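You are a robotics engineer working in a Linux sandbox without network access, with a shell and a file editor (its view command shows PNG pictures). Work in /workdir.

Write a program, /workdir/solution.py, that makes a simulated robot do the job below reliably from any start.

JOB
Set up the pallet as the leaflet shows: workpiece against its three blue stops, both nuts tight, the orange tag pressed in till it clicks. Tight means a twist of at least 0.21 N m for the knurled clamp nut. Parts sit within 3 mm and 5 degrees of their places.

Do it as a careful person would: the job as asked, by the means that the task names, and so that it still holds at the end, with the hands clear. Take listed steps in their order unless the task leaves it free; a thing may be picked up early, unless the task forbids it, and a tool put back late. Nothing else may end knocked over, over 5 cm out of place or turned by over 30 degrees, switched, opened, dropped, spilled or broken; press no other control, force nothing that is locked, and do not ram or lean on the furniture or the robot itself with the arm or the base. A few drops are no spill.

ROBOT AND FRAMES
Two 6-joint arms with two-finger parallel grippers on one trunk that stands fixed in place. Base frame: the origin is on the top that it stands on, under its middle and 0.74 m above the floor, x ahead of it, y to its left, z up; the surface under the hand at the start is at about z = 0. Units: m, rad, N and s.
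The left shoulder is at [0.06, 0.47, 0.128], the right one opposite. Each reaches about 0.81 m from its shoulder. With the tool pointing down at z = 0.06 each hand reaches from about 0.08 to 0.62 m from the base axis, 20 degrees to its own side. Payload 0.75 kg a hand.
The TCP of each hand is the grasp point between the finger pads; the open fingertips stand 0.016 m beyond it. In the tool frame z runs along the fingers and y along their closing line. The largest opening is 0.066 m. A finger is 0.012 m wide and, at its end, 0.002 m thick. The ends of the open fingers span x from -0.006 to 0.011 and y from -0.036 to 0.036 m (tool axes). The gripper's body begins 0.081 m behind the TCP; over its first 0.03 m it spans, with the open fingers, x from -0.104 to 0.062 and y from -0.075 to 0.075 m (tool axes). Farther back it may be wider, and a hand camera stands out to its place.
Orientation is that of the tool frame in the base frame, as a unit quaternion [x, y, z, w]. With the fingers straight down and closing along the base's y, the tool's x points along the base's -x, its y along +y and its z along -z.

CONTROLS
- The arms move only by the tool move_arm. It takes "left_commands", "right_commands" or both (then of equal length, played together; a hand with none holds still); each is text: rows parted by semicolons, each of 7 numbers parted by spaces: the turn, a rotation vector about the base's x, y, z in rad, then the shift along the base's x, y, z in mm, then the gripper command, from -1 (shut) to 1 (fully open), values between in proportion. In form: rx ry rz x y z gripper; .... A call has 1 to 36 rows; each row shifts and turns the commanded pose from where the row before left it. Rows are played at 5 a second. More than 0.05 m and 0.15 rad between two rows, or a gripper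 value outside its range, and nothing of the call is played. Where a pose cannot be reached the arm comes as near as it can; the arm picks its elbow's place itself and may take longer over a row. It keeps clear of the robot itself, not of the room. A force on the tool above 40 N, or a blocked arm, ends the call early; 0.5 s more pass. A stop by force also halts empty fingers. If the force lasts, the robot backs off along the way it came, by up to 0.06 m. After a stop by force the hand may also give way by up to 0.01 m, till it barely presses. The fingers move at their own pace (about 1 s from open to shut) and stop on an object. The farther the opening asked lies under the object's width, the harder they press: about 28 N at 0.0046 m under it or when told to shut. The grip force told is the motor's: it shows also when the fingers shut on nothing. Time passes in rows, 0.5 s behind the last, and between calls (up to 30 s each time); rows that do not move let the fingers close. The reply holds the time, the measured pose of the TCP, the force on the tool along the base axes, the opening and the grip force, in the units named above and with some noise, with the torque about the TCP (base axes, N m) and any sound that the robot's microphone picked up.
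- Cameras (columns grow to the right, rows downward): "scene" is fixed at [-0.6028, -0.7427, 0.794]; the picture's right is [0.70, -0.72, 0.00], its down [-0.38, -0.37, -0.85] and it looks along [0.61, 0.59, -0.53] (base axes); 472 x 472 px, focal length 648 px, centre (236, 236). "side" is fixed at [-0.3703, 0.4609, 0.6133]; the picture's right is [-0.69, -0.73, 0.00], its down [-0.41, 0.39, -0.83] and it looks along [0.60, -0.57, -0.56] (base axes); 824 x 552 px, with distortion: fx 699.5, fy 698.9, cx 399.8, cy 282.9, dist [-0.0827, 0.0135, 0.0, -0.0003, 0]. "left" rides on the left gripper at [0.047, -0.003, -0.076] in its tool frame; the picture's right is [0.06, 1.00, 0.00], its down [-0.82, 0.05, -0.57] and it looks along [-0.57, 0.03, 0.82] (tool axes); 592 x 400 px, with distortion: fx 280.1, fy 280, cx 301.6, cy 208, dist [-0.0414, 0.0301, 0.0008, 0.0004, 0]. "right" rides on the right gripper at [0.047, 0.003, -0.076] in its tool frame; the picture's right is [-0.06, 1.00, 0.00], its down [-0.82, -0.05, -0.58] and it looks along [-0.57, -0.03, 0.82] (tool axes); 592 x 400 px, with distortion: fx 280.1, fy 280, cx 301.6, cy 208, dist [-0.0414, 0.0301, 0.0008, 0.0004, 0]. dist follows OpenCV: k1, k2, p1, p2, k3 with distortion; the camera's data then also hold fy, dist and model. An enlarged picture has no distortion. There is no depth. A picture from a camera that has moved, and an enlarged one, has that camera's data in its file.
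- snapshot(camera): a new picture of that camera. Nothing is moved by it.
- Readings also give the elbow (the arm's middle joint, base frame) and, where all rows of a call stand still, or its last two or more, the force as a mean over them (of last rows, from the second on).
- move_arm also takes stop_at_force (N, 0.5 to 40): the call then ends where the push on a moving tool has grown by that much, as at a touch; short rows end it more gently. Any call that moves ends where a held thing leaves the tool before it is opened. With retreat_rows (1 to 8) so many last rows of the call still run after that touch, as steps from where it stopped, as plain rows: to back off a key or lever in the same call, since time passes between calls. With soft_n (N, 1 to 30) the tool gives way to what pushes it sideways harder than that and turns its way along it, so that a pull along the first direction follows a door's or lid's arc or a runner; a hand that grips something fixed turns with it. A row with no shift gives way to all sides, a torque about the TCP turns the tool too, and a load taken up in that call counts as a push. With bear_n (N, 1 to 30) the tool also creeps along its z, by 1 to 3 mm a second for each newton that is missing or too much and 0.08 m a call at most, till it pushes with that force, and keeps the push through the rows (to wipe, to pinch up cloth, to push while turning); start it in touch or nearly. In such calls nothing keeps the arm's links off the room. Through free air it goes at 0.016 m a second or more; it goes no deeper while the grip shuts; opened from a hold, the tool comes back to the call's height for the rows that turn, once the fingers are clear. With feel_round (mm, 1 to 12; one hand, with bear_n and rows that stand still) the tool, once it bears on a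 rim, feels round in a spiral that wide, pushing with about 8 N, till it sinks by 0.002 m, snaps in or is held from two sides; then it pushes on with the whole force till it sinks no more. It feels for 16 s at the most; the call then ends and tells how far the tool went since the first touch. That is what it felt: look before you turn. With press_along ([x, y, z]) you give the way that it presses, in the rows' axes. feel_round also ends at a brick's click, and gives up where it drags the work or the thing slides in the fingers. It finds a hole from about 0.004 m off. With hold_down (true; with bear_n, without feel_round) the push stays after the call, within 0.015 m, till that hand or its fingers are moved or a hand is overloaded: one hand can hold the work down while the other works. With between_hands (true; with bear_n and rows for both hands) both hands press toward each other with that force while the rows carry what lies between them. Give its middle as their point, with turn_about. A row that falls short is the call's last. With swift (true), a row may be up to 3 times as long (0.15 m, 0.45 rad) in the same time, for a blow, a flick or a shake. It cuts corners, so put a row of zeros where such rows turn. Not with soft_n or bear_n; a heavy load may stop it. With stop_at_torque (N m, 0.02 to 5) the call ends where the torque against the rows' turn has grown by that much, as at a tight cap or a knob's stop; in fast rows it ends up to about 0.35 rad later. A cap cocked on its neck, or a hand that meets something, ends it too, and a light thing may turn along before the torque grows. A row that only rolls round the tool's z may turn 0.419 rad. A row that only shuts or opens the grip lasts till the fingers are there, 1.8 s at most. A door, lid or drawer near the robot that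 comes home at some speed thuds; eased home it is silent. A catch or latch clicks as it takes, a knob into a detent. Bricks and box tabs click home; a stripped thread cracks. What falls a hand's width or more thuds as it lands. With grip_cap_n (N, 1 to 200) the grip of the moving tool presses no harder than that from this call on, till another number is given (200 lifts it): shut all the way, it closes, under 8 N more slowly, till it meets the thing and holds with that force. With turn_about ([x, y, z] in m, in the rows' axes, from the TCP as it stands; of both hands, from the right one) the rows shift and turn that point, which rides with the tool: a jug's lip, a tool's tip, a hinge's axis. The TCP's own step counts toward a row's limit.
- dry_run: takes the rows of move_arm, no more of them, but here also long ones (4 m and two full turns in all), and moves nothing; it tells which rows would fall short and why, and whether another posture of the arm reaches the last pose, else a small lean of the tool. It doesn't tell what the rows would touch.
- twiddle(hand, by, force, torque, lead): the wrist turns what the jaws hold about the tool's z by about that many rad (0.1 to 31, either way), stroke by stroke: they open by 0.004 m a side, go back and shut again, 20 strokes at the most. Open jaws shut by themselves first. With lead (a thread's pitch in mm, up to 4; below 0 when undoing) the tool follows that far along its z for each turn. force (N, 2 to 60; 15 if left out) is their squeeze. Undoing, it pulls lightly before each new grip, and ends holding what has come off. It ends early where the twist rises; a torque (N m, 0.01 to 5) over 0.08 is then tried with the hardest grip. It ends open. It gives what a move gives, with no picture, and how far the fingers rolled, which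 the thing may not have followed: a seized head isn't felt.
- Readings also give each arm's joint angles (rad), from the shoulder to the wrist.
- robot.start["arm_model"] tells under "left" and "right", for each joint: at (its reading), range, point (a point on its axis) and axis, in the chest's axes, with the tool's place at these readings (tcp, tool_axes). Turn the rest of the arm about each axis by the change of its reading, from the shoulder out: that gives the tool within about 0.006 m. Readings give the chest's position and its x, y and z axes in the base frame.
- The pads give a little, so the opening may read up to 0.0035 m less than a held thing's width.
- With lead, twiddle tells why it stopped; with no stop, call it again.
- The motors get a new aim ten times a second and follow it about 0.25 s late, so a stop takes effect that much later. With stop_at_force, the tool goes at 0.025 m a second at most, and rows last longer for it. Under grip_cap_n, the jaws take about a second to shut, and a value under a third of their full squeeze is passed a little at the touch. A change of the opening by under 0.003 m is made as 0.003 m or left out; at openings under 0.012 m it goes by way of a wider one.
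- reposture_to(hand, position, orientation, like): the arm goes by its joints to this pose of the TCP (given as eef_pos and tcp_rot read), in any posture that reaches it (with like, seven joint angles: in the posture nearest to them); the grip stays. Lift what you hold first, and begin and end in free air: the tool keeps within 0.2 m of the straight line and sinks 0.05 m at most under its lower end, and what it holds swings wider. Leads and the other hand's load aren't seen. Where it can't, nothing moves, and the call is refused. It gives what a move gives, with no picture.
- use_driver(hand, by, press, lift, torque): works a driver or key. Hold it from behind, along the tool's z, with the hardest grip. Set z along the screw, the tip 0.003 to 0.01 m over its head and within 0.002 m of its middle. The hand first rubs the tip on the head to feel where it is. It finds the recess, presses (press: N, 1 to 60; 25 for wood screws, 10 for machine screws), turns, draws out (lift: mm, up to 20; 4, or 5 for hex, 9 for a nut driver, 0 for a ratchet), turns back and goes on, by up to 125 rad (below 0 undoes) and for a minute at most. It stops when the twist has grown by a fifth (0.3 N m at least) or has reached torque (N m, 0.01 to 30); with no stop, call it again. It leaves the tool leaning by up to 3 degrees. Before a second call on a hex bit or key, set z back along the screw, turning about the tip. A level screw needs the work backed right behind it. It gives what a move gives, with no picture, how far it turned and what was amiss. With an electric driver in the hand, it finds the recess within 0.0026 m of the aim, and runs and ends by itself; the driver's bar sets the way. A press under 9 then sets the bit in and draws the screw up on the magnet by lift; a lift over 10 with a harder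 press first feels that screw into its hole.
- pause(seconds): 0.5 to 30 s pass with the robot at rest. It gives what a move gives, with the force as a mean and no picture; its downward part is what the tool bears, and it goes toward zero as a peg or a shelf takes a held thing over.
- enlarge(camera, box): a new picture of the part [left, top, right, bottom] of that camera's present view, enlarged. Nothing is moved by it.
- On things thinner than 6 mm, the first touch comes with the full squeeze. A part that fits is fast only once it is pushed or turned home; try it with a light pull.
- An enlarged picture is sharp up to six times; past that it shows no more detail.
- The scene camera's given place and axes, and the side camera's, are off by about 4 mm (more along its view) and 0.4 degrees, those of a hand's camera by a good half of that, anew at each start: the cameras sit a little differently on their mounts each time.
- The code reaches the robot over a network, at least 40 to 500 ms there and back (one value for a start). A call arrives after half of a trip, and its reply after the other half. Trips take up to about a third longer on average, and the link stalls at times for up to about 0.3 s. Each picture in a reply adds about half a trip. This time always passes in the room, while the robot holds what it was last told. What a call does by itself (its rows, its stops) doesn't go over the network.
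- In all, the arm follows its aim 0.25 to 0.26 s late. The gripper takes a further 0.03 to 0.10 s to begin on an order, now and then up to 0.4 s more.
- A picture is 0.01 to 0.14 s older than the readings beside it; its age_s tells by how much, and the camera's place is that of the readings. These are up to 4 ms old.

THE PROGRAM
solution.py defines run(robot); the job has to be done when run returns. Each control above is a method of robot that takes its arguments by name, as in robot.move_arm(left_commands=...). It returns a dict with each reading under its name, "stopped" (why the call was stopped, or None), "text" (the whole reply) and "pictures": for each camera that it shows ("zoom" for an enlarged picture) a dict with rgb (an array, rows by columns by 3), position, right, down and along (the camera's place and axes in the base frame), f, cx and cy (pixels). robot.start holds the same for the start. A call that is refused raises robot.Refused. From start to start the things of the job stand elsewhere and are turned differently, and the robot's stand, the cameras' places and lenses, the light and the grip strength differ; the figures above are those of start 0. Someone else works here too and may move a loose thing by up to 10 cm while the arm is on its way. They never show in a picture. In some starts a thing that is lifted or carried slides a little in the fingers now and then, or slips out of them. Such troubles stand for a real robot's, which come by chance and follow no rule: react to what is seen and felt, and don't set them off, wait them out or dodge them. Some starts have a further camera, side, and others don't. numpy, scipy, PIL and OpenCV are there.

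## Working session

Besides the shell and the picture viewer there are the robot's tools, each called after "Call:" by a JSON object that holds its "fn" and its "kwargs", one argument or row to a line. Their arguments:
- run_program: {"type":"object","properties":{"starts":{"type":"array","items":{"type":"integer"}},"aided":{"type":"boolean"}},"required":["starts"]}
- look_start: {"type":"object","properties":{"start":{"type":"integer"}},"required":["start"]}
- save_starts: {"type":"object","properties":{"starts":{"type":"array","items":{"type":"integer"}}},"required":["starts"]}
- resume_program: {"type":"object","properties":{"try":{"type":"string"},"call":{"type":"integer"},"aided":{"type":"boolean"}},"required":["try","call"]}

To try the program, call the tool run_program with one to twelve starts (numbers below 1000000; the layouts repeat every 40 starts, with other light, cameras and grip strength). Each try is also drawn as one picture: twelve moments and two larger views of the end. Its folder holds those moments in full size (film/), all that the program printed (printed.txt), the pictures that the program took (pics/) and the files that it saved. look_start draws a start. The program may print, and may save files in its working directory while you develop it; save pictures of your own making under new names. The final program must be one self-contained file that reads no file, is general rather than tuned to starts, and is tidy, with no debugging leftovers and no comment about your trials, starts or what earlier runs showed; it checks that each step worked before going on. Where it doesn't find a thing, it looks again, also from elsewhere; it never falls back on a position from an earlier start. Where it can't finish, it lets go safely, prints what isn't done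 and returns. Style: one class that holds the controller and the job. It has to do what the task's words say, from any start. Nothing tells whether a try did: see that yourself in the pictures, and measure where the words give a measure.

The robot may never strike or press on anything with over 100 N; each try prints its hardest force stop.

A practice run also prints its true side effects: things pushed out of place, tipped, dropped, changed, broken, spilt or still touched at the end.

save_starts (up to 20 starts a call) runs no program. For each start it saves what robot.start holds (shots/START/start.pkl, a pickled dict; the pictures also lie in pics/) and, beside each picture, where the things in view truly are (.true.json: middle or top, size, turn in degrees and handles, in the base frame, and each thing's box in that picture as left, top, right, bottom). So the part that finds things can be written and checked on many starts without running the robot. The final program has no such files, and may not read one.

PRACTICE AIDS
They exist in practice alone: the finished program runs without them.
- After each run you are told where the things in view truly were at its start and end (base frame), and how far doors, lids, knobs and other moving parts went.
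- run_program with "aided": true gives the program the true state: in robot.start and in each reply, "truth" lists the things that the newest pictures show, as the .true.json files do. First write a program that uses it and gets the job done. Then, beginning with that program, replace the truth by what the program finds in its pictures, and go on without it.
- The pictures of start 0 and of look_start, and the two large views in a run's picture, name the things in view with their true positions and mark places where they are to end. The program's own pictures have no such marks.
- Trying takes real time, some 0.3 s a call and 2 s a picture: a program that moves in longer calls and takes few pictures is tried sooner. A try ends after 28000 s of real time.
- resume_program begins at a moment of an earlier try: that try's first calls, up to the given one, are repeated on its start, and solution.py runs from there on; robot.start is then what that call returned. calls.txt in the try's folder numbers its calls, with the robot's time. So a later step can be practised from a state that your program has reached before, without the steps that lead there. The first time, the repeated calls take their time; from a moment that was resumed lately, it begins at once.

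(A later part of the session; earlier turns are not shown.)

```bash
cd /workdir; cat src/m8_job.py
```

```text
# ---------------------------------------------------------------- the controller and the job

PARKED = np.array([0.4, 0.03, 1.25, 0, 1.85, 0])
ZONES = {"left": ((10, 320), (50, 300)), "right": ((10, 320), (-360, -140))}
MIDDLE = ((80, 250), (-130, 50))
MEETING_ROOM = (120, -140, 120), (300, 140, 260)
HANDOVER_COST, DETOUR_COST = 3.0, 14.0
THREAD_LEAD, NUT_TORQUE = 1.5 / (2 * np.pi), 0.36  # mm for each rad; N m with the wrist's friction
TRIES_PER_STEP = 10


class PalletJob:
    """Drives both arms and sets up the pallet."""

    def __init__(self, robot):
        self.robot, self.dice, self.clicked = robot, np.random.default_rng(0), False
        self.arms = [Record(name=name, plain=linkage(mirror), links=linkage(mirror), held=None,
                            grip=FULL_GAP, way=np.zeros(6), bias=np.zeros(3), sightings=[],
                            tints=[], home=forward(linkage(mirror), PARKED))
                     for name, mirror in (("left", -1), ("right", 1))]
        self.read(robot.start)
        for arm in self.arms:
            picture = robot.start["pictures"][arm.name]
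            arm.lens = pose((inverse(arm.reading) @ camera_of(picture))[:3, :3],
                            LENS_PLACE * [1, arm.plain.mirror, 1])
            arm.focal, arm.centre = picture["f"], np.array([picture["cx"], picture["cy"]])
            arm.command = tool_pose(arm.reading[:3, 3] + 8 * Z, 0)
        self.body, self.models = robot_body(), part_shapes()
        self.leaflet = Record(model=leaflet_shape(720), pose=along(X, 310))
        self.pallet, self.pallet_model, self.trays = None, pallet_shape(), []
        self.parts, self.last_seen, self.unsearched = [], {}, []
        self.steps = [Record(**vars(step), part=None, done=False, tries=0) for step in STEPS]

    # ------------------------------------------------------------ what is where

    def read(self, reply):
        self.reply = reply
        self.clicked |= any(word in str(reply.get("heard")) for word in ("snap", "click"))
        for arm in self.arms:
            turned_as = forward(arm.plain, np.delete(reply[arm.name + "_joint angles"], 2))
            self.note(arm, pose(turned_as[:3, :3],
                                np.array(reply[arm.name + "_eef_pos"]) * 1000 + arm.bias))
            arm.gap = reply[arm.name + "_finger_gap"] * 1000

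    @staticmethod
    def note(arm, reading):
        arm.reading, arm.joints = reading, joints_for(arm.plain, reading)
        arm.tool = forward(arm.links, arm.joints)
        if arm.held:
            arm.held.pose = arm.tool @ arm.hold

    def other(self, arm):
        return self.arms[arm is self.arms[0]]

    def tall_things(self):
        return self.body + [self.leaflet]

    def boards(self):
        return self.trays + [self.pallet] * bool(self.pallet)

    def things(self, *but):
        return [thing for thing in self.tall_things() + self.boards() + self.parts
                if all(thing is not left_out for left_out in but)]

    def surroundings(self, arm, *but):
        other = self.other(arm)
        return self.things(*but) + [Record(model=hand_shape(round(other.gap)), pose=other.tool)]

    def loose_parts(self):
        return [part for part in self.parts if all(part is not step.part for step in self.steps)]

    def lose(self, part):
        """Notes that the part is no longer where it was thought to be."""
        self.parts = [known for known in self.parts if known is not part]
        self.last_seen[part.model.name] = heart(part)
        self.unsearched.append(part.model.name)
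        for arm in self.arms:
            arm.held = None if arm.held is part else arm.held
        for step in self.steps:
            if step.part is part:
                step.part, step.done = None, False

    def move_pallet(self, frame):
        for part in [step.part for step in self.steps if step.part] + [self.pallet]:
            part.pose = frame @ inverse(self.pallet.pose) @ part.pose

    def free_room(self, arm, tools, hand, things, enough):
        """For each tool pose, how far the hand stays from the things; below 0 if out of reach."""
        room = np.minimum(lowest(hand, tools), enough)
        room[self.ease(arm, tools) < 0] = -1
        fair = room > 0
        room[fair] = np.minimum(room[fair], clearance(hand, tools[fair], things, enough))
        return room

    def ease(self, arm, tools):
        return leeway(arm.links, joints_for(arm.links, tools), self.tall_things())

    # ------------------------------------------------------------ moving

    def send(self, arm, commands, most_turn=0.149, **options):
        """Plays one row for each commanded pose."""
        for first in range(0, len(commands), 36):
            rows = []
            for command in commands[first:first + 36]:
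                step = step_between(arm.command, command)
                step /= max(1, norm(step[:3]) / most_turn, norm(step[3:]) / 49)
                arm.command = nudged(arm.command, step)
                rows.append(" ".join(f"{value:.6f}" for value in (*step, arm.grip / 33 - 1)))
            self.read(self.robot.move_arm(**{arm.name + "_commands": ";".join(rows)}, **options))
            if self.reply["stopped"]:
                arm.command = aim_for(arm.plain, arm.joints)
                raise Mishap(f"the {arm.name} arm stopped: {self.reply['stopped']}")

    def play(self, arm, path, pace=1.0, trust=1.0, **options):
        """Takes the arm along a path of joint angles, allowing for its sag and friction. In free
        air, where it ends tells how far off its command is."""
        steps = step_between(forward(arm.plain, path[:-1]), forward(arm.plain, path[1:]))
        marks = np.r_[0, np.cumsum(np.maximum(norm(steps[:, :3], axis=1) / 0.13,
                                              norm(steps[:, 3:], axis=1) / 42))] / pace
        shares = [1.0] if marks[-1] < 0.25 else [0.5] + [1] * int(marks[-1]) + [0.5, 0.15]
        commands, turned_at = [], arm.joints
        for mark_now in np.cumsum(shares) / np.sum(shares) * marks[-1]:
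            joints = np.array([np.interp(mark_now, marks, column) for column in path.T])
            moved = abs(joints - turned_at) > 0.0012
            arm.way = np.where(moved, np.sign(joints - turned_at), arm.way)
            turned_at = np.where(moved, joints, turned_at)
            commands.append(aim_for(arm.plain, joints, arm.way))
        self.send(arm, commands + commands[-1:] * (2 if pace < 1 else 1), **options)
        error = step_between(arm.command, aim_for(arm.plain, arm.joints, arm.way))
        if trust and (norm(error[:3]) > 0.25 or norm(error[3:]) > 35):
            raise Mishap(f"the {arm.name} arm fell short")
        arm.command = nudged(arm.command, error * trust)

    def glide(self, arm, goal, pace=0.5, trust=0.8, **options):
        """A short straight move."""
        self.play(arm, joints_for(arm.links, straight(arm.tool, goal, 6)), pace, trust, **options)

    def settle(self, arm, goal, slack=0.6):
        """Shifts the tool to the goal's position, without turning it."""
        for attempt in range(6):
            miss = goal[:3, 3] - arm.tool[:3, 3]
            if norm(miss * [1, 1, 0.4]) < slack + attempt / 20:
                break
            self.glide(arm, shift(miss) @ arm.tool, trust=0.6)
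            if norm(self.reply[arm.name + "_ft_force"][:2]) > 13:
                raise Mishap(f"something is in the way of the {arm.name} hand")

    def bear(self, arm, touch, force):
        """Goes on to where it expects a touch, and pushes straight down there with the force."""
        joints = joints_for(arm.links, touch)
        pushing = joints + lead_for(arm.links, joints, -force * Z)
        self.play(arm, np.array([arm.joints, joints, pushing]), pace=0.12, trust=0)

    def roll(self, arm, angle, pace=0.41, **options):
        """Turns the tool about its own axis by the wrist's last joint alone."""
        angles = np.linspace(0, angle, 2 + int(abs(angle) / pace))
        self.send(arm, list(arm.command @ about(Z, np.r_[angles[1:], angle, angle])), 0.418, **options)

    def set_grip(self, arm, gap):
        arm.grip = gap
        self.send(arm, [arm.command])

    def route(self, arm, goal):
        """A path of joint angles to the goal that keeps clear of all things, or None."""
        hand, things = hand_shape(round(max(arm.gap, arm.grip))), self.surroundings(arm, arm.held)
        for attempt, height in enumerate([0, 110, 150, 200] + [0, 110, 150] * 12):
            first, last = (raised(end, max(height - end[2, 3], 0)) for end in (arm.tool, goal))
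            start, end = joints_for(arm.links, np.array([first, last]))
            detour = self.dice.normal((0, 0, -0.25, 0, 0.1, 0), 0.15) * (attempt > 3)
            shares = np.linspace(0, 1, 30)[:, None]
            path = np.vstack([joints_for(arm.links, straight(arm.tool, first, 5)),
                              start + (end - start) * shares + detour * np.sin(np.pi * shares),
                              joints_for(arm.links, straight(last, goal, 5))])
            ease, tools = leeway(arm.links, path, self.tall_things()), forward(arm.links, path)
            if ease.min() > min(ease[0], ease[-1], 0) - 0.01:
                floor = 0 if self.parts else 90
                room = np.minimum(clearance(hand, tools, things), lowest(hand, tools) - floor)
                if arm.held:
                    room = np.minimum(room, clearance(arm.held.model, tools @ arm.hold, things))
                ends = [norm(tools[:, :3, 3] - tools[k, :3, 3], axis=1) / 5 + room[k] for k in (0, -1)]
                if room[-1] > -1 and np.all(room > np.minimum(np.minimum(*ends), 18 - attempt / 5) - 3):
                    return path
        return None

    def travel(self, arm, goal):
        path = self.route(arm, goal)
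        if path is None:
            raise Mishap(f"no clear way for the {arm.name} arm")
        self.play(arm, path)

    def park(self, arm):
        if norm(step_between(arm.tool, arm.home) * np.repeat([100, 1], 3)) > 30:
            self.travel(arm, arm.home)

    # ------------------------------------------------------------ looking

    def look(self, arm, points=None):
        """A view from the hand's camera, enlarged round the points if any are given."""
        if points is None:
            picture = self.robot.snapshot(camera=arm.name)["pictures"][arm.name]
        else:
            pixels, depth = project(self.outlook(arm, arm.tool), points)
            size = np.array([592, 400])
            half = size / 2 * np.clip(max(*np.ptp(pixels, axis=0) / size * 1.3, 45 / depth.mean()),
                                      0.2, 1)
            middle = np.clip((pixels.min(axis=0) + pixels.max(axis=0)) / 2, half, size - half)
            picture = self.robot.enlarge(camera=arm.name, box=[
                int(edge) for edge in np.r_[middle - half, middle + half]])["pictures"]["zoom"]
        view = view_of(picture, arm.tints, points is not None)
        reading = view.pose @ inverse(arm.lens)
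        arm.bias = arm.bias + (reading - arm.reading)[:3, 3] / 3
        self.note(arm, reading)
        view.arm, view.joints, view.pose = arm, arm.joints, self.outlook(arm, arm.tool).pose
        view.labels[covered(view, arm.tool, hand_shape(round(arm.gap)).pieces[:4], 0.012)] = HIDDEN
        return view

    @staticmethod
    def outlook(arm, tool):
        """What the hand's camera would have before it with the tool at this pose."""
        return Record(pose=tool @ arm.links.mount @ arm.lens, focal=arm.focal, centre=arm.centre)

    def viewpoints(self, arm, targets, count, distance):
        """Tool poses from which the targets are seen well and from many sides, in a short round."""
        yaw, slant, far = self.dice.uniform((-np.pi, 15 * DEG, 0.85), (np.pi, 45 * DEG, 1.2),
                                            (700, 3)).T
        sight = np.c_[np.sin(slant) * np.cos(yaw), np.sin(slant) * np.sin(yaw), -np.cos(slant)]
        eyes = targets[self.dice.integers(len(targets), size=700)] - sight * far[:, None] * distance
        tools = tool_pose(eyes, yaw, 18 * DEG - slant) @ shift(-arm.lens[:3, 3])
        tools = tools[lowest(hand_shape(FULL_GAP), tools) > (80 if self.parts else 115)]
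        tools = tools[self.ease(arm, tools) > 0.1]
        tools = tools[self.free_room(arm, tools, hand_shape(FULL_GAP), self.things(), 35.0) > 30]
        cameras = self.outlook(arm, tools).pose
        local = carry(inverse(cameras), targets)
        across, down = np.moveaxis(local[..., :2] / np.maximum(local[..., 2:], 1), -1, 0)
        worth = ((abs(across) < 0.95) & (down > -0.66) & (down < np.where(abs(across) < 0.2, 0.2, -0.26))
                 ) * np.minimum(1, distance * 1.1 / norm(local, axis=-1)) ** 2
        rays, wanted, chosen = unit(targets - cameras[:, None, :3, 3]), worth.copy(), []
        for _ in range(min(count, len(tools))):
            best = np.argmax(wanted.sum(axis=1))
            alike = np.exp(-(angle_between(rays, rays[best]) / 0.6) ** 2)
            wanted *= 1 - worth[best] * (0.4 + 0.6 * alike)
            wanted[best] = 0
            chosen.append(tools[best])
        return sorted(chosen, key=lambda tool: -np.copysign(1, arm.joints[5])
                      * joints_for(arm.links, tool)[5])

    def tour(self, arm, targets, count, distance=240):
        """Views of the targets from many sides."""
        self.park(self.other(arm))
        views, arm.grip = [], FULL_GAP
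        for tool in self.viewpoints(arm, targets, count, distance):
            path = self.route(arm, tool)
            if path is not None:
                self.play(arm, path)
                views.append(self.look(arm))
        return views

    def refit(self, arm, part, spread, view=None):
        """Corrects the part's pose by a close look, and tells whether it fits the picture."""
        view = view or self.look(arm, carry(part.pose, part.model.points))
        expected, scale = part.pose, view.focal / project(view, heart(part))[1]
        for firmness, reaches in ((spread + stiffness([1e-3] * 3 + [99] * 3), (3.5, 2.5, 1.5, 1)),
                                  (spread, (0.9, 0.7, 0.5, 0.5))):
            fit([view], [part], [(part, expected, firmness)], self.surroundings(arm, part),
                [max(2, round(reach * scale)) for reach in reaches])
        part.agreement = agreement(part, [view], [view.labels])
        LOG('refit', part.model.name, round(part.support, 2), round(part.agreement, 2), round(part.shown / scale),
            step_between(expected, part.pose) * [57, 57, 57, 1, 1, 1])
        return part.support > 0.45 and part.support + part.agreement > 0.25

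    def pallet_as_seen(self, arm):
        """The pallet's pose as this arm's camera has it from here."""
        view, seen = self.look(arm), Record(model=self.pallet.model, pose=self.pallet.pose)
        fit([view], [seen], [(seen, seen.pose, stiffness([0.01] * 3 + [3] * 3))],
            self.things(self.pallet), (8, 4, 2, 2))
        LOG('pallet', round(seen.support, 2), round(seen.shown), step_between(self.pallet.pose, seen.pose) * [57, 57, 57, 1, 1, 1])
        if seen.support < 0.55:
            seen = pallet_in(view, self.pallet_model)
        if seen is None:
            raise Mishap("the pallet is not where it was")
        if norm((seen.pose - self.pallet.pose)[:2, 3]) > 2:
            self.move_pallet(levelled(seen.pose, PALLET_TOP))
        return seen.pose

    # ------------------------------------------------------------ finding

    def sight_pallet(self, view):
        """Notes where the camera truly was, if the view shows the pallet."""
        found = pallet_in(view, self.pallet_model)
        if found:
            self.pallet = self.pallet or Record(model=found.model,
                                                pose=levelled(found.pose, PALLET_TOP))
            true = Record(**{**vars(view), "pose": self.pallet.pose @ inverse(found.pose) @ view.pose})
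            firmness = fit([true], [self.pallet], [(true, true.pose, stiffness([0.05] * 3 + [20] * 3))],
                           reaches=(2,))
            doubt = 3 * np.linalg.inv(firmness) + np.diag(np.repeat([0.0005, 0.3], 3) ** 2)
            view.arm.sightings.append((view.joints, true.pose,
                                       np.linalg.cholesky(np.linalg.inv(doubt)).T))

    def survey(self):
        """Finds the pallet, learns from it how the arms are off, and finds all else."""
        views, self.pallet = [], None
        for arm in self.arms:
            arm.sightings = []
            views += self.tour(arm, patch(MIDDLE), 5) + self.tour(arm, patch(ZONES[arm.name]), 7)
        self.park(self.arms[1])
        for view in views:
            self.sight_pallet(view)
        if min(len(arm.sightings) for arm in self.arms) < 3:
            raise Mishap("the pallet was not seen well enough")
        self.pallet.pose = calibrate(self.arms) @ self.pallet.pose
        for arm in self.arms:
            self.note(arm, arm.reading)
        for view in views:
            view.pose = self.outlook(view.arm, forward(view.arm.links, view.joints)).pose
        scene = view_of(self.robot.snapshot(camera="scene")["pictures"]["scene"], [])
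        self.leaflet = find_leaflet(views + [scene]) or self.leaflet
        trays = [find_tray(model, side, views) for model, side in zip(tray_shapes(), (1, -1))]
        self.trays = [tray for tray in trays if tray]
        self.add_parts(views)
        self.views = views

    def add_parts(self, views):
        names = [step.name for step in self.steps]
        for part in self.parts:
            names.remove(part.model.name)
        for part in find_parts([self.models[name] for name in names], views, self.things()):
            part.pose, part.sure = rested(part, self.boards()), part.pose[2, 2] > 0.99
            self.parts.append(part)
            LOG('found', part.model.name, heart(part), part.pose[:3, 2], round(part.support, 2), round(part.agreement, 2))

    def search(self, centre, reach, doubted=None):
        """Looks over a square of the bench and brings the list of loose parts up to date."""
        targets = patch(np.clip([centre[:2] - reach, centre[:2] + reach], *BENCH).T)
        views, count = [], 4 + reach // 40
        for arm in sorted(self.arms, key=lambda arm: arm.plain.mirror * centre[1]):
            near = targets[targets[:, 1] * arm.plain.mirror < 60]
            if len(near) > 8 and (len(views) < 3 or reach > 150):
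                views += self.tour(arm, near, count, 190 if reach < 50 else 240)
        for part in self.loose_parts():
            showing = [views[k] for k in views_on(heart(part), views, self.things(part))]
            if part is doubted or len(showing) > 1 and agreement(
                    part, showing, [view.labels for view in showing]) < -0.2:
                self.lose(part)
        self.add_parts(views)
        names = [part.model.name for part in self.parts]
        self.unsearched = [name for name in self.unsearched
                           if names.count(name) < [step.name for step in STEPS].count(name)]

    def find(self, name):
        """The loose parts of this name. If none is known, it looks for them, ever more widely.
        What was lost lately is sought first, as it may lie in the way."""
        while self.unsearched:
            self.search(self.last_seen[self.unsearched.pop()], 110)
        for reach in (0, 220, 450):
            if reach:
                self.search(self.last_seen.get(name, BENCH.mean(axis=0)), reach)
            parts = [part for part in self.loose_parts() if part.model.name == name]
            if parts:
                return parts
        raise Mishap(f"no {name} is to be seen")
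```

```bash
cd /workdir; cat src/m9_steps.py
```

```text
    # ------------------------------------------------------------ choosing grasps

    def rate(self, arm, tools, widths, part):
        """What each tool pose costs for its lean and its lack of room; infinite if it can't be."""
        tilt, cost = angle_between(tools[:, :3, 2], -Z), np.full(len(tools), np.inf)
        widths = np.broadcast_to(widths, len(tools))
        for width in np.unique(widths):
            index = np.nonzero((widths == width) & (tilt < 52 * DEG)
                               & (abs(tools[:, 2, 1]) < 0.35))[0]
            room = self.free_room(arm, tools[index], gripping_hand(width), self.things(part), 12.0)
            index, room = index[room > 0.7], room[room > 0.7]
            ease = np.min([self.ease(arm, poses) for poses in (
                tools[index], raised(tools[index], 45), backed(tools[index], 45))], axis=0)
            cost[index] = np.where(ease < 0, np.inf, 0.06 / (abs(ease) + 0.02) + 5 / room + (
                tilt[index] / (25 * DEG)) ** 2 + 10 * abs(tools[index, 2, 1]))
        return cost

    def placing_costs(self, arm, part, step):
        """For each grasp, what it costs to put the part in its place with it. A grasp that won't
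        do is charged for a further handover, the more the less it points along the part."""
        grasps = part.model.grasps
        least = np.full(len(grasps.kinds), np.inf)
        np.minimum.at(least, grasps.kinds, self.rate(
            arm, raised(self.pallet.pose @ step.place, step.drop) @ grasps.poses, grasps.widths, part))
        return grasps.costs + np.minimum(least[grasps.kinds],
                                         DETOUR_COST + 2 * angle_between(grasps.poses[:, :3, 2], -Z))

    def meeting(self, giver, grasps):
        """The cost and the pose of a part at which two hands can both have their grasps on it."""
        frames = pose(Rotation.from_quat(self.dice.normal(size=(6000, 4))).as_matrix(),
                      self.dice.uniform(*MEETING_ROOM, (6000, 3)))
        ease, arms = np.full(len(frames), 0.5), (giver, self.other(giver))
        for arm, grasp in zip(arms, grasps):
            for back in (0, 60):
                ease = np.minimum(ease, self.ease(arm, frames @ backed(grasp, back)))
                frames, ease = frames[ease > 0.08], ease[ease > 0.08]
        if not len(frames):
            return np.inf, None
        joints = [joints_for(arm.links, frames @ grasp) for arm, grasp in zip(arms, grasps)]
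        links = [link_points(arm.links, angles) for arm, angles in zip(arms, joints)]
        cost = 0.2 / ease + (frames[:, 2, 3] - 120) / 150 + abs(np.array(joints)[..., 3]).sum(0) / 3
        cost[norm(links[0][:, None] - links[1][:, :, None], axis=-1).min(axis=(1, 2)) < 130] = np.inf
        for k in np.argsort(cost)[:20]:
            if all(self.free_room(arm, backed(frames[k] @ grasp, [0, 60]), hand_shape(FULL_GAP),
                                  self.things(giver.held), 30.0).min() > 25 for arm, grasp in zip(arms, grasps)):
                return cost[k], frames[k]
        return np.inf, None

    def takeover(self, giver, model, grasp, width, costs):
        """The best way for the other hand to take a part that is held with this grasp."""
        grasps, best = model.grasps, Record(cost=np.inf)
        index = np.nonzero(angle_between(grasps.poses[:, :3, 2], grasp[:3, 2]) > 55 * DEG)[0]
        index = index[np.argsort(costs[index], kind="stable")[:600]]
        room = np.zeros(len(index))
        for own in np.unique(grasps.widths):
            alike = grasps.widths[index] == own
            room[alike] = room_between(grasps.poses[index[alike]], own, grasp, width)
        index, totals = index[room > 2], (costs[index] + 12 / (room + 1e-6))[room > 2]
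        hand = Record(model=hand_shape(round(width)), pose=grasp)
        totals += [6 * hidden(carry(backed(tool, 20), LENS_PLACE), model.points, [hand]).mean()
                   for tool in grasps.poses[index]]
        for k in np.argsort(totals)[:8]:
            if totals[k] + 1 < best.cost:
                cost, frame = self.meeting(giver, (grasp, grasps.poses[index[k]]))
                if totals[k] + cost < best.cost:
                    best = Record(cost=totals[k] + cost, meeting=frame,
                                  grasp=grasps.poses[index[k]], width=grasps.widths[index[k]])
        return best

    def choose_grasp(self, parts, step):
        """The part, arm and grasp that lead to the place most easily, by a handover if need be."""
        model, options = parts[0].model, []
        placing = {arm.name: self.placing_costs(arm, parts[0], step) for arm in self.arms}
        for part in parts:
            for arm in self.arms:
                taking = self.rate(arm, part.pose @ model.grasps.poses, model.grasps.widths, part)
                taking += self.dice.uniform(0, 0.01 + step.tries, len(taking))
                order = np.argsort(taking)
                for k in order[np.unique(model.grasps.kinds[order], return_index=True)[1]]:
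                    options.append(Record(part=part, arm=arm, grasp=model.grasps.poses[k],
                                          width=model.grasps.widths[k], cost=taking[k] + placing[arm.name][k],
                                          taking=taking[k] + model.grasps.costs[k] + HANDOVER_COST))
        best = min(options, key=lambda option: option.cost)
        for option in sorted(options, key=lambda option: option.taking)[:10]:
            costs = placing[self.other(option.arm).name]
            if option.taking + costs.min() + 2 < best.cost:
                option.cost = option.taking + self.takeover(option.arm, model, option.grasp,
                                                            option.width, costs).cost
                best = min(best, option, key=lambda option: option.cost)
        if np.isinf(best.cost):
            raise Mishap(f"no way to take the {model.name}")
        return best

    def placement(self, arm, step):
        """The cost of the best way to set the held part in its place, and the part's pose then."""
        places = step.place @ about(Z, np.arange(0, 360, 360 if arm.held.model.flat else 10) * DEG)
        costs = self.rate(arm, raised(self.pallet.pose @ places, step.drop) @ inverse(arm.hold),
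                          arm.width, arm.held)
        best = np.argmin(costs + self.dice.uniform(0, 0.01 + step.tries, len(costs)))
        return costs[best], places[best]

    def stance(self, tools, width, part):
        """The arm that is best at one of these tool poses, and that pose."""
        costs = np.array([self.rate(arm, tools, width, part) for arm in self.arms])
        if np.isinf(costs.min()):
            raise Mishap(f"no way to reach the {part.model.name}")
        arm, index = np.unravel_index(costs.argmin(), costs.shape)
        self.park(self.other(self.arms[arm]))
        return self.arms[arm], tools[index]

    # ------------------------------------------------------------ taking

    def opening(self, arm, tool, width, part):
        """An opening that shares the room round the part between both sides of the fingers."""
        room = self.free_room(arm, tool[None], gripping_hand(width), self.surroundings(arm, part), 12.0)[0]
        return min(width + 7 + np.clip(2 * room - 4, 0, 9), FULL_GAP)

    def grip(self, arm, part, grasp, width):
        """Brings the open fingers round the part, looking on the way, and shuts them on it."""
        giver = self.other(arm) if self.other(arm).held is part else None
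        if giver:
            spread = stiffness([0.05, 0.05, 1e-3, 4, 4, 4], part.pose)
        else:
            spread = stiffness([1e-3, 1e-3, 0.1, 3, 3, 0.1])
        spread += stiffness([9, 9, 9 if part.model.flat else 1e-3, 99, 99, 99], part.pose)
        arm.grip = opening = self.opening(arm, part.pose @ grasp, width, part)
        self.travel(arm, backed(part.pose @ grasp, 55 if giver else 45))
        for back in (20, 0):
            if not self.refit(arm, part, spread):
                if not giver:
                    self.lose(part)
                raise Mishap(f"the {part.model.name} is not where it was")
            if giver:
                giver.hold = inverse(giver.tool) @ part.pose
            self.glide(arm, backed(part.pose @ grasp, back))
        self.settle(arm, part.pose @ grasp, 0.8)
        self.set_grip(arm, 0)
        LOG('grip', arm.name, part.model.name, width, arm.gap, opening)
        if not width - 5 < arm.gap < width + 2:
            self.set_grip(arm, opening)
            part.sure = False
            raise Mishap(f"the {part.model.name} is not in the grip")
        arm.held, arm.hold, arm.width = part, inverse(arm.tool) @ part.pose, width
        arm.hold[1, 3] -= carry(arm.hold @ grasp, FINGERTIP)[1]

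    def check_hold(self, arm):
        """Sees how the part sits in the fingers. One that has swung or slid is sought there."""
        part = arm.held
        if arm.gap < 5:
            self.lose(part)
            raise Mishap(f"the {part.model.name} has slipped out")
        view = self.look(arm, carry(part.pose, part.model.points))
        spread = stiffness([0.01, 0.02, 0.01, 2, 1.5, 1.5], arm.tool) + stiffness(
            [9, 9, 9 if part.model.flat else 1e-3, 99, 99, 99], part.pose)
        if not self.refit(arm, part, spread, view):
            view, tips = self.look(arm), arm.tool @ shift(FINGERTIP - 5 * Z)
            guesses = tips @ about(Y, np.arange(-90, 91, 10) * DEG) @ inverse(tips) @ arm.tool @ arm.hold
            part.pose = seek(part.model, guesses, np.array([0.03, 0.03, 0.03, 4, 4, 4]), [view],
                             [view.labels])
            if not self.refit(arm, part, stiffness([0.05, 0.15, 0.05, 3, 2, 3], arm.tool)):
                part.pose = arm.tool @ arm.hold
                self.put_down(arm)
                raise Mishap(f"the {part.model.name} has shifted in the fingers")
        arm.hold = inverse(arm.tool) @ part.pose
        LOG('hold', arm.hold[:3, 3], arm.hold[:3, 2])

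    def let_go(self, arm):
        """Opens the fingers, undoes any spring of the arm, and backs out."""
        part, arm.held, tool = arm.held, None, arm.tool
        self.set_grip(arm, self.opening(arm, tool, arm.width, part))
        self.settle(arm, tool, 1.5)
        self.glide(arm, backed(arm.tool, 35), trust=0.5)

    def fetch(self, step):
        """Picks up a part for the step, one that is astray on the pallet first, and tells the
        arm that has it; or None if such a part is in its place already."""
        for _ in range(4):
            parts = self.find(step.name)
            astray = [part for part in parts if rests_on(part, self.pallet)]
            for part in astray:
                if part.sure and sits_right(step, inverse(self.pallet.pose) @ part.pose):
                    step.part = part
                    return None
            choice = None if all(part.sure for part in astray) else Record(part=astray[0])
            choice = choice or self.choose_grasp(astray or parts, step)
            if choice.part.sure:
                break
            self.search(heart(choice.part), 15, choice.part)
            for part in self.loose_parts():
                part.sure |= norm(heart(part) - heart(choice.part)) < 30
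        else:
            raise Mishap(f"can't make out how the {step.name} lies")
        LOG('choice', choice.arm.name, round(choice.cost, 1), choice.grasp[:3, 2:].T, (choice.part.pose @ choice.grasp)[:3, 2:].T)
        self.park(self.other(choice.arm))
        self.grip(choice.arm, choice.part, choice.grasp, choice.width)
        self.glide(choice.arm, raised(choice.arm.tool, 40), trust=0.5)
        self.check_hold(choice.arm)
        return choice.arm

    def hand_over(self, giver, way):
        part, taker = giver.held, self.other(giver)
        LOG('handover', round(way.cost, 1), way.meeting[:3, 3], way.grasp[:3, 2:].T)
        self.park(taker)
        self.travel(giver, way.meeting @ inverse(giver.hold))
        self.check_hold(giver)
        self.grip(taker, part, way.grasp, way.width)
        self.let_go(giver)
        self.park(giver)
        self.check_hold(taker)
        return taker

    def put_down(self, arm):
        """Sets what the hand holds down on a free spot of the bench."""
        part = arm.held
        spots = self.dice.uniform((20, -380, -np.pi), (340, 380, np.pi), (600, 3))
        tools = tool_pose(at_height(spots[:, :2], 60), spots[:, 2])
        room = self.free_room(arm, tools, hand_shape(FULL_GAP), self.things(part), 40.0)
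        room = np.minimum(room, clearance(hand_shape(FULL_GAP), raised(tools, -40), self.things(part), 40.0))
        tool = tools[np.argmax(room + 20 * np.minimum(self.ease(arm, tools), 0.3))]
        self.park(self.other(arm))
        self.travel(arm, raised(tool, 30))
        with suppress(Mishap):
            self.glide(arm, raised(tool, -42), pace=0.2, trust=0, stop_at_force=6)
        self.let_go(arm)
        self.lose(part)

    # ------------------------------------------------------------ fitting

    def hover(self, arm, place, rim, offset=np.zeros(3)):
        """Brings the held part to just above the rim; tells the tool's pose at the part's place."""
        lead_in = -rim * Z * (rim == 12)
        for height in (7, 3):
            seat = carry(self.pallet_as_seen(arm) @ place, lead_in)
            goal = shift(seat + offset - carry(arm.held.pose, lead_in)) @ arm.tool
            self.settle(arm, raised(goal, rim + height), height / 6)
        return goal

    def bring(self, arm, place, rim):
        """Carries the held part high over its place, looks, and brings it down upright."""
        self.park(self.other(arm))
        self.travel(arm, raised(self.pallet.pose @ place @ inverse(arm.hold),
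                                max(rim + 35, STUD_TOP + 15 - place[2, 3])))
        self.check_hold(arm)
        goal = self.pallet_as_seen(arm) @ place @ inverse(arm.hold)
        if norm(step_between(arm.tool, goal)[:3]) > 8 * DEG:
            raise Mishap(f"the {arm.held.model.name} has swung in the fingers")
        self.travel(arm, raised(goal, rim + 14))

    def insert(self, arm, step, place):
        """Gets the held part into its hole or onto its stud, trying a little aside if it balks."""
        self.bring(arm, place, step.rim)
        for aside in ((0, 0), (0, 0), (1, 0), (-1, 0), (0, 1), (0, -1)):
            goal = self.hover(arm, place, step.rim, arm.tool[:3, :2] @ aside * [1, 1, 0])
            miss = (arm.tool - goal)[:2, 3]
            self.bear(arm, raised(goal, step.rim - 1), 7)
            LOG('peck', step.name, miss, (arm.tool - goal)[:3, 3] - step.rim * Z, self.reply[arm.name + "_ft_force"])
            if arm.tool[2, 3] < goal[2, 3] + step.rim - 4:
                self.glide(arm, raised(goal, step.drop), pace=0.2, trust=0)
                self.check_hold(arm)
                LOG('down', (arm.tool - goal)[:3, 3], angle_between(arm.held.pose[:3, 2], Z) / DEG, self.reply[arm.name + "_ft_force"])
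                if arm.held.pose[2, 2] > np.cos(10 * DEG) and (
                        arm.held.pose - self.pallet.pose @ place)[2, 3] < step.rim - 3:
                    return
                break
            self.glide(arm, raised(goal, step.rim + 8), trust=0.5)
            self.check_hold(arm)
            if arm.held.pose[2, 2] < np.cos(4 * DEG):
                break
        raise Mishap(f"the {step.name} won't go in")

    def lay_in(self, arm, place):
        """Lowers the workpiece beside its stops, slides it against them and sets it on the pads."""
        inward = self.pallet.pose[:3, :3] @ [-1, 1, 0]
        self.bring(arm, shift([3, -3, 0]) @ place, 18)
        goal = shift(3 * inward) @ self.hover(arm, shift([3, -3, 0]) @ place, 0)
        self.glide(arm, raised(shift(2.5 * inward) @ goal, 1.5), pace=0.1, trust=0)
        self.glide(arm, raised(shift(2.5 * inward) @ goal, -2), pace=0.1, trust=0)

    def inspect(self, arm, part, step, above=0.0):
        """The pose, in the pallet's frame, of a part that should be so far above its place."""
        pallet = self.pallet_as_seen(arm)
        part.pose = raised(pallet @ step.place, above)
        loose = [1e-3, 1e-3, 0.05, 2, 2, 0.3] if part.model.flat else [0.01, 0.01, 1e-3, 0.3, 0.3, 3]
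        if not self.refit(arm, part, stiffness(loose, part.pose)):
            self.lose(part)
            raise Mishap(f"the {step.name} is not in its place")
        found = inverse(pallet) @ part.pose
        part.pose = self.pallet.pose @ found
        LOG('misfit', step.name, step_between(step.place, found) * [57, 57, 57, 1, 1, 1])
        return found

    def height_of(self, step):
        return (step.part.pose - self.pallet.pose @ step.place)[2, 3]

    def fit_part(self, step):
        arm = next((arm for arm in self.arms if arm.held), None) or self.fetch(step)
        if arm is None:
            return
        for _ in range(3):
            cost, place = self.placement(arm, step)
            if cost < 7:
                break
            way = self.takeover(arm, arm.held.model, inverse(arm.hold), arm.width,
                                self.placing_costs(self.other(arm), arm.held, step))
            if cost <= way.cost + HANDOVER_COST:
                break
            arm = self.hand_over(arm, way)
            cost = np.inf
        if np.isinf(cost):
            self.put_down(arm)
            raise Mishap(f"no way to fit the {step.name} as it was held")
        part = arm.held
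        LOG('placing', arm.name, round(cost, 1), (self.pallet.pose @ place @ inverse(arm.hold))[:3, :3:2].T)
        self.clicked = False
        if step.name == "workpiece":
            self.lay_in(arm, place)
        else:
            self.insert(arm, step, place)
        self.let_go(arm)
        if not sits_right(step, self.inspect(arm, part, step, step.proud)):
            part.sure = False
            raise Mishap(f"the {step.name} does not sit right")
        step.part = part

    def swing_room(self, arm, part):
        """Tool poses over the nut, from the start to the end of the longest stroke there is
        room for."""
        joints = np.tile(joints_for(arm.links, tool_pose(carry(part.pose, 22 * Z), 0)), (29, 1))
        joints[:, 5] = np.linspace(-2.7, 2.7, 29) * arm.plain.mirror
        tools = forward(arm.links, joints)
        free = np.min([self.free_room(arm, raised(tools, -lower), hand_shape(40), self.things(part), 5.0)
                       for lower in (0, (part.pose[2, 3] - PALLET_TOP) - 55)], axis=0) > 3
        free &= clearance(hand_shape(40), tools, self.tall_things()) > 12
        return max(np.split(tools[free], np.nonzero(np.diff(np.nonzero(free)[0]) > 1)[0] + 1), key=len)

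    def tighten(self, step):
        """Runs the nut down its stud stroke by stroke, till it takes the full torque."""
        part = step.part
        arm, tools = max(((arm, self.swing_room(arm, part)) for arm in self.arms[::-1]),
                         key=lambda way: len(way[1]))
        if len(tools) < 6:
            raise Mishap("no room to turn the nut")
        stroke = (len(tools) - 1) * 5.4 / 28
        LOG('stroke', arm.name, stroke)
        self.park(self.other(arm))
        arm.grip = 40
        self.travel(arm, raised(tools[0], 20))
        for _ in range(int(70 / stroke)):
            self.inspect(arm, part, step, self.height_of(step))
            over = pose(tools[0, :3, :3], carry(part.pose, 22 * Z))
            if angle_between(arm.tool[:3, 2], -Z) > 1.5 * DEG or arm.tool[2, 3] > over[2, 3] + 5:
                self.glide(arm, over)
            self.settle(arm, over, 1.0)
            start = arm.joints[5]
            tight = self.turn_nut(arm, stroke)
            self.set_grip(arm, 40)
            turned_by = (arm.joints[5] - start) * arm.plain.mirror
            part.pose = raised(part.pose, -min(THREAD_LEAD * turned_by, max(self.height_of(step), 0)))
            if tight:
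                self.glide(arm, backed(arm.tool, 30), trust=0.5)
                if self.inspect(arm, part, step, self.height_of(step))[2, 3] < step.place[2, 3] + 2:
                    return
                raise Mishap("the nut binds before it is down")
            self.roll(arm, -turned_by)
        raise Mishap("the nut won't come tight")

    def turn_nut(self, arm, stroke):
        """One stroke; tells whether the nut came to bear the full torque in it."""
        self.set_grip(arm, 0)
        if arm.gap < 20:
            raise Mishap("the nut is not in the grip")
        end = arm.joints[5] * arm.plain.mirror + stroke
        self.send(arm, [raised(arm.command, -THREAD_LEAD * stroke)])
        try:
            self.roll(arm, stroke, stop_at_torque=0.15)
        except Mishap:
            LOG('snug', self.reply['stopped'])
            if "torque" not in self.reply["stopped"]:
                raise
        for _ in range(14):
            torque = -np.dot(self.reply[arm.name + "_ft_torque"], arm.reading[:3, 2])
            LOG('twist', round(torque, 2), arm.joints[5].round(3), arm.tool[:3, 3], self.reply[arm.name + "_ft_force"], round(arm.gap, 1))
            if torque > NUT_TORQUE or arm.joints[5] * arm.plain.mirror > end - 0.08:
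                break
            self.roll(arm, 0.1)
        return torque > NUT_TORQUE

    def press_home(self, step):
        """Pushes on the tag with shut fingers, harder and harder, till it clicks."""
        part = step.part
        yaw, lean = grid(np.arange(0, 360, 15), (-20, -10, 0, 10, 20)).T * DEG
        tips = shift([-3.5, 0, -FINGERTIP[2]])
        arm, tool = self.stance(tool_pose(carry(part.pose, 14 * Z), yaw, lean) @ tips, 16, part)
        arm.grip = 23
        self.travel(arm, raised(tool, 30))
        self.inspect(arm, part, step, self.height_of(step))
        touch = pose(tool[:3, :3], carry(part.pose, 14 * Z)) @ tips
        self.set_grip(arm, 0)
        self.glide(arm, raised(touch, 8))
        self.settle(arm, raised(touch, 3), 1.0)
        for force in (10, 16, 22, 28, 34):
            self.bear(arm, touch, force)
            LOG('press', force, (arm.tool - touch)[:3, 3], self.reply[arm.name + "_ft_force"], extra(self.reply))
            if self.clicked:
                break
        self.glide(arm, raised(touch, 30), trust=0.5)
        self.set_grip(arm, 23)
        if self.inspect(arm, part, step)[2, 3] > (2 if self.clicked else 0.5):
            raise Mishap("the tag won't click home")

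    # ------------------------------------------------------------ the job

    def recover(self):
        """Gets the hands back into free air, and sees what they still hold."""
        self.read(self.robot.pause(seconds=1))
        if all(arm.held for arm in self.arms):
            self.let_go(self.arms[0])
        for arm in sorted(self.arms, key=lambda arm: bool(arm.held)):
            if not arm.held and arm.grip < arm.gap - 3:
                self.set_grip(arm, min(arm.gap + 8, FULL_GAP))
            goal = raised(arm.tool, 45) if arm.held else backed(arm.tool, 45)
            hand, things = hand_shape(round(arm.gap)), self.surroundings(arm, arm.held)
            near = min(clearance(hand, arm.tool, things, 30.0)[0], lowest(hand, arm.tool) - 30) < 30
            if near and self.ease(arm, goal) > -0.1 and clearance(hand, goal, things)[0] > 0:
                self.glide(arm, goal)
            if arm.held:
                self.check_hold(arm)
            else:
                self.park(arm)

    def carry_out(self, step):
        if not self.parts:
            self.survey()
        if step.part is None:
            self.fit_part(step)
        if step.name == "nut":
            self.tighten(step)
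        if step.name == "tag":
            self.press_home(step)
        step.done = True

    def work(self):
        """Does the steps in their order, each till it has worked or its tries are used up."""
        while step := next((step for step in self.steps if not step.done), None):
            try:
                self.carry_out(step)
                MARK(self, 'done ' + step.name)
            except Mishap as mishap:
                print(f"{step.name}: {mishap}")
                MARK(self, 'mishap ' + str(mishap))
                step.tries += 1
                try:
                    self.recover()
                except Mishap as further:
                    print(f"{step.name}: {further}")
                if step.tries == TRIES_PER_STEP:
                    break
        for arm in self.arms:
            if arm.held:
                with suppress(Mishap):
                    self.put_down(arm)
            with suppress(Mishap):
                self.park(arm)
        undone = [step.name for step in self.steps if not step.done]
        print("Not done: " + ", ".join(undone) if undone else "The pallet is set up.")
```

```bash
cd /workdir; cat src/m6_find.py; cat dev/spy.py dev/t_resume.py dev/lib2.py dev/e7.py dev/mk.sh
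```

```text
# ---------------------------------------------------------------- finding things

BENCH = np.array([[-120, -450], [450, 450]])
DEBUG = []


def heart(thing):
    return carry(thing.pose, thing.model.heart)


def colour_cloud(colour, views, labels, heights, things=()):
    """Points in free space that some view shows in this colour."""
    dice, points = np.random.default_rng(0), []
    for view, picture in zip(views, labels):
        pixels = np.argwhere(picture == colour)[:, ::-1]
        pixels = pixels[dice.permutation(len(pixels))[:2500]]
        rays = np.c_[(pixels - view.centre) / view.focal, np.ones(len(pixels))] @ view.pose[:3, :3].T
        depth = (dice.uniform(*heights, len(rays)) - view.pose[2, 3]) / np.minimum(rays[:, 2], -1e-3)
        points.append((view.pose[:3, 3] + rays * depth[:, None])[depth < 450])
    points = np.vstack(points)
    points = points[np.all((points[:, :2] > BENCH[0]) & (points[:, :2] < BENCH[1]), axis=1)]
    for thing in things:
        points = points[distance_to(thing.model.pieces, carry(inverse(thing.pose), points)) > 3]
    return points


def votes_for(colour, points, views, labels):
    """How many views speak for this colour at each point; none if there is no clear majority."""
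    found = np.array([labels_at(view, picture, points) for view, picture in zip(views, labels)])
    votes = EVIDENCE[colour, found].sum(axis=0)
    return votes * (votes > 0.2 * np.sum(found != HIDDEN, axis=0))


def views_on(point, views, things, count=7):
    """The numbers of the views that show the point largest."""
    sizes = [view.focal / norm(point - view.pose[:3, 3])
             * (labels_at(view, view.labels, point) != HIDDEN) for view in views]
    return [k for k in np.argsort(sizes)[::-1]
            if sizes[k] > 0.55 and not hidden(views[k].pose[:3, 3], point[None], things)[0]][:count]


def find_board(model, views, guesses, reach):
    """A tray or the easel, level and near one of the guesses."""
    board = Record(model=model, pose=seek(model, guesses, np.array([0, 0, 0.2, reach, reach, 0]),
                                          views, [view.labels for view in views], 10, 100))
    fit(views, [board], [(board, board.pose, stiffness([1e-4, 1e-4, 0.02, 3, 3, 0.01]))])
    return board


def find_leaflet(views):
    guesses = shift(grid([320, 360], np.arange(-150, 151, 50), [0]))
    leaflet = find_board(leaflet_shape(), views, guesses, 20)
    return leaflet if agreement(leaflet, views, [view.labels for view in views]) > 0 else None


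def find_tray(model, side, views):
    labels = [view.labels for view in views]
    points = colour_cloud(CREAM, views, labels, [model.height] * 2)
    points = points[(points[:, 1] * side > 60) & (points[:, 0] < 350)]
    points = points[votes_for(CREAM, points, views, labels) >= 2]
    if len(points) < 100:
        return None
    middle = np.percentile(points, [10, 90], axis=0).mean(axis=0)
    return find_board(model, views, shift(middle) @ about(Z, np.arange(0, 180, 20) * DEG), 15)


def unexplained(view, things):
    """The view's labels, with the bare metal and paper of the things shown as mere background
    and all else of them as hidden."""
    labels = view.labels.copy()
    for thing in things:
        pieces = thing.model.pieces
        if thing.model.name in ("pallet", "leaflet"):
            labels[covered(view, thing.pose, pieces[:1], 0.006) & (view.labels == METAL)] = TABLE
            pieces = pieces[1:] + [face for face in thing.model.marks if face.colour != TABLE]
        if not thing.model.name.endswith("tray"):
            labels[covered(view, thing.pose, pieces, 0.006)] = HIDDEN
    return labels


def examine(model, guesses, spread, views, labels, others):
    """The part that fits the views best near the guesses: upright, upside down or aslant."""
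    spread = np.array(spread)
    first, found = seek(model, guesses, spread, views, labels), []
    upright = swung(first @ shift(model.heart), Z) @ shift(-model.heart)
    cases = [(upright, 0, 0.1), (upright @ model.reverse, 0, 0.1 if model.flat else 0.0)]
    if abs(first[2, 2]) < np.cos(10 * DEG):
        cases += [(first, 1, 0.0), (first @ model.reverse, 1, 0.0)]
    for guess, aslant, bonus in cases:
        free = np.array([aslant, aslant, 1, 1, 1, 1])
        part = Record(model=model, pose=seek(model, guess, spread * free / 3, views, labels, 4, 100))
        fit(views, [part], [(part, part.pose, stiffness(free * np.repeat([0.1, 2], 3) + 1e-3))],
            others, (5, 3, 2))
        part.score = match(model, part.pose[None], views, labels)[0][0]
        part.agreement = agreement(part, views, labels)
        part.merit = part.support + part.agreement + bonus
        found.append(part)
    return max(found, key=lambda part: part.merit)


def find_parts(models, views, known):
    """Loose parts of the given shapes, each of which is listed as often as it is missing."""
    labels, parts = [unexplained(view, known) for view in views], []
    for colour in (BROWN, BLUE, RED, GREEN, ORANGE, BLACK, METAL):
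        missing = [model for model in models if model.colour == colour]
        points = colour_cloud(colour, views, labels, (2, 50), known) if missing else []
        spare = 8
        while missing and len(points) and spare > 0:
            votes = votes_for(colour, points, views, labels)
            near = norm(points - points[votes.argmax()], axis=1) < 14
            if votes.max() < 1.5:
                break
            place, points = points[near & (votes > 0.7 * votes.max())].mean(axis=0), points[~near]
            index, found = views_on(place, views, known), []
            for model in {model.name: model for model in missing if len(index) > 1}.values():
                part = examine(model, shift(place) @ model.rests, [0.2] * 3 + [model.radius / 5] * 3,
                               [views[k] for k in index], [labels[k] for k in index], known + parts)
                DEBUG.append(part)
                part.ok = False
                if part.agreement > 0 and part.support > 0.4 and part.merit > 0.8 and min(
                        lowest(model, part.pose), clearance(model, part.pose, [
                            thing for thing in known + parts if thing.model.name != "pin tray"])) > -5:
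                    found.append(part)
            spare -= 0.2 if len(index) < 2 else not found
            if found:
                parts.append(max(found, key=lambda part: part.score * part.support))
                parts[-1].ok = True
                del missing[[model.name for model in missing].index(parts[-1].model.name)]
                for view, picture in zip(views, labels):
                    picture[covered(view, parts[-1].pose, parts[-1].model.pieces, 0.006)] = HIDDEN
    return parts


def rests_on(part, board):
    under = carry(inverse(board.pose), heart(part)) * [1, 1, 0] - 5 * Z
    return distance_to(board.model.pieces[:1], under) < 0


def rested(part, boards):
    """The part's pose, set to the height at which it rests: on the bench, on a board, with its
    shank in a hole of it or on one of its pegs."""
    if part.model.name == "washer" and part.pose[2, 2] < 0:
        part.pose = part.pose @ part.model.reverse
    levels, low = [0.0], lowest(part.model, part.pose)
    for board in boards:
        if rests_on(part, board):
            levels += [board.model.height + offset for offset in (0, -12, 8)]
    miss = min((level - low for level in levels), key=abs)
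    return raised(part.pose, miss * (abs(miss) < 3.5))


import pickle, time, os, traceback
np.set_printoptions(precision=2,suppress=True,linewidth=250)
class Spy:
    """Development only: logs every call and reply."""
    def __init__(s, robot, base=0):
        s.robot, s.log, s.start, s.Refused, s.base, s.clock = robot, [], robot.start, robot.Refused, base, 0; SPY[:]=[s]
    def __getattr__(s, name):
        def call(**kw):
            r = getattr(s.robot, name)(**kw); s.clock=r.get('clock',s.clock)
            s.log.append((name, kw, {a:b for a,b in r.items() if a!='pictures'}))
            if name not in('snapshot','enlarge') and extra(r): LOG('!!',extra(r))
            return r
        return call
SPY=[]; LOOKS=[]; TRACE=[]
def LOG(*a):
    TRACE.append('%d t%.0f '%(SPY[0].base+len(SPY[0].log),SPY[0].clock)+' '.join(str(x).replace('\n','') for x in a))
    open('trace.txt','a').write(TRACE[-1]+'\n')
def slim(v):
    d={k:(x.name if k=='arm' else x) for k,x in vars(v).items() if k not in('rgb','labels')}
    return Record(**d)
class Pk(pickle.Pickler):
    def persistent_id(s,o): return o.name if isinstance(o,Record) and hasattr(o,'pieces') and o.name!='leaflet' and o.name!='robot' else None
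class Un(pickle.Unpickler):
    def persistent_load(s,n): return s.M[n]
def MARK(job,tag=''):
    n=job.robot.base+len(job.robot.log); LOG('CP',tag)
    with open('cp%d.pkl'%n,'wb') as f: Pk(f).dump({k:v for k,v in vars(job).items() if k not in('robot','views','reply','body')})
def load_job(run,n,M=None):
    job=PalletJob.__new__(PalletJob); u=Un(open('/workdir/runs/%s/cp%d.pkl'%(run,n),'rb')); u.M=M or {**part_shapes(),'pallet':pallet_shape(),**{m.name:m for m in tray_shapes()}}
    vars(job).update(u.load()); job.body=robot_body()
    for a,b in zip(job.steps,STEPS): vars(a).update(vars(b))
    return job
def restore(robot,run,n):
    job=load_job(run,n); job.robot=Spy(robot,n); return job
_look=PalletJob.look
def look(self,arm,points=None):
    v=_look(self,arm,points); LOOKS.append((self.robot.base+len(self.robot.log),slim(v),[(t.model.name,t.pose.copy()) for t in self.surroundings(arm)],arm.tool.copy(),arm.gap)); return v
PalletJob.look=look
_survey=PalletJob.survey
def survey(self): _survey(self); LOG('leaflet',self.leaflet.pose[:2,3],np.arctan2(self.leaflet.pose[1,0],self.leaflet.pose[0,0])/DEG,[len(a.sightings) for a in self.arms],len(self.parts)); MARK(self,'survey')
PalletJob.survey=survey
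def dump(job): pickle.dump(dict(looks=LOOKS,calls=job.robot.log,base=job.robot.base),open('log.pkl','wb'))
def extra(r):
    return ' | '.join(l for l in r['text'].split('\n') if l and not l.startswith(('stops so far','left_','right_','chest','clock','left joints','right joints')))
def guarded(job,f):
    try: f()
    except Exception: LOG(traceback.format_exc()[-900:].replace('\n','|')); print(traceback.format_exc()[-700:])
    finally: dump(job)
def run(robot):
    if robot.start['clock']<1:
        job=PalletJob(Spy(robot)); guarded(job,job.survey if SURVEY_ONLY else job.work); return
    run,n=min(RESUME,key=lambda r:abs(r[2]-robot.start['clock']))[:2]
    job=restore(robot,run,n); job.clicked=False; job.unsearched=getattr(job,'unsearched',[]); job.read(robot.start)
    for a in job.arms:
        if a.tints and abs(a.tints[0][0]-.76)<.12: a.tints=[t/TABLE_TINT*100 for t in a.tints]
    guarded(job,job.work)
exec(open('/workdir/dev/lib.py').read()); exec(open('/workdir/dev/spy.py').read())
PalletJob.look=_look
def LOG(*a): print(*[str(x).replace('\n','') for x in a])
def load_log(run,calls=None):
    L=pickle.load(open('/workdir/runs/%s/log.pkl'%run,'rb')); tints={'left':[],'right':[]}; keep=[]
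    if L['base']:
        try: tints={a.name:list(a.tints) for a in job_of(run).arms}
        except Exception: pass
    F=sorted((f for f in glob.glob('/workdir/runs/%s/pics/*.png'%run) if not f.split('/')[-1].startswith('000') and 'scene' not in f),key=lambda f:int(f.split('/')[-1].split('_')[0]))
    assert len(F)>=len(L['looks']),(len(F),len(L['looks']))
    for l,f in zip(L['looks'],F[-len(L['looks']):]):
        v=l[1]
        if calls is not None and l[0] not in calls and len(tints[v.arm])>11: continue
        p=load_pic(f[:-4])
        w=view_of(p,tints[v.arm],'zoom' in f); v.rgb,v.labels=w.rgb,w.labels
        v.labels[covered(v,l[3],hand_shape(round(l[4])).pieces[:4],0.012)]=HIDDEN; keep.append(l)
    L['looks']=keep
    return L
def cps(run): return sorted(int(f.split('cp')[-1][:-4]) for f in glob.glob('/workdir/runs/%s/cp*.pkl'%run))
def job_of(run,n=None): return load_job(run,n or cps(run)[0],models())
def survey_views(run,n=None):
    """the survey's views with calibrated poses"""
    J=job_of(run); n=n or cps(run)[0]; V=[]
    for l in load_log(run,range(n+1))['looks']:
        if l[0]<=n:
            v=l[1]; a=[a for a in J.arms if a.name==v.arm][0]; v.arm=a; v.pose=J.outlook(a,forward(a.links,v.joints)).pose; V.append(v)
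    return J,V
def wire(im,view,things,k=1,col=(255,0,255)):
    for t in things:
        for it in t.model.pieces:
            a,b=hull_edges(it.rough)[:2]; pts,_=along_lines(a,b,2.0); px,d=project(view,carry(t.pose,pts))
            for p in ((px[d>5]+.5)*k-.5).round().astype(int):
                if 0<=p[0]<im.shape[1] and 0<=p[1]<im.shape[0]: im[p[1],p[0]]=col
    return im
def scene_view(run):
    return view_of(load_pic(sorted(glob.glob('/workdir/runs/%s/pics/*scene.png'%run))[-1][:-4]),[])
exec(open('/workdir/dev/lib2.py').read())
for run,n in (('030_start9',552),('030_start10',636)):
    J=job_of(run,n); st=[s for s in J.steps if s.name=='nut'][0]; p=st.part; p.pose=raised(p.pose,9)
    for k in (0,1):
        print([ (a.name,len(J.swing_room(a,p))) for a in J.arms]); p.pose=J.pallet.pose@shift([-60,0,0])@inverse(J.pallet.pose)@p.pose
J=job_of('030_start4',338); st=J.steps[4]; P=[p for p in J.loose_parts() if p.model.name=='stop pin']; p=P[0]; g=p.model.grasps; print(heart(p),len(P))
J.leaflet=find_leaflet(survey_views('030_start4')[1]+[scene_view('030_start4')])
for a in J.arms:
    T=p.pose@g.poses; ok=(angle_between(T[:,:3,2],-Z)<52*DEG)&(abs(T[:,2,1])<.35); e=J.ease(a,T)
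    print(a.name,ok.sum(),(ok&(e>0)).sum())
    for k in np.nonzero(ok&(e>0)&(abs(T[:,2,1])<.13))[0][::3]:
        h=gripping_hand(g.widths[k]); print(g.widths[k],carry(g.poses[k],FINGERTIP),T[k,:3,2],'low %.1f'%lowest(h,T[k]),[(t.model.name,clearance(h,T[k],[t])[0].round(1)) for t in J.things(p) if clearance(h,T[k],[t])[0]<3])
#!/bin/bash
# usage: mk.sh extra.py ...   -> solution.py
cd /workdir; cat src/m*.py "$@" > solution.py; python3 -c "import ast;ast.parse(open('solution.py').read())"
```

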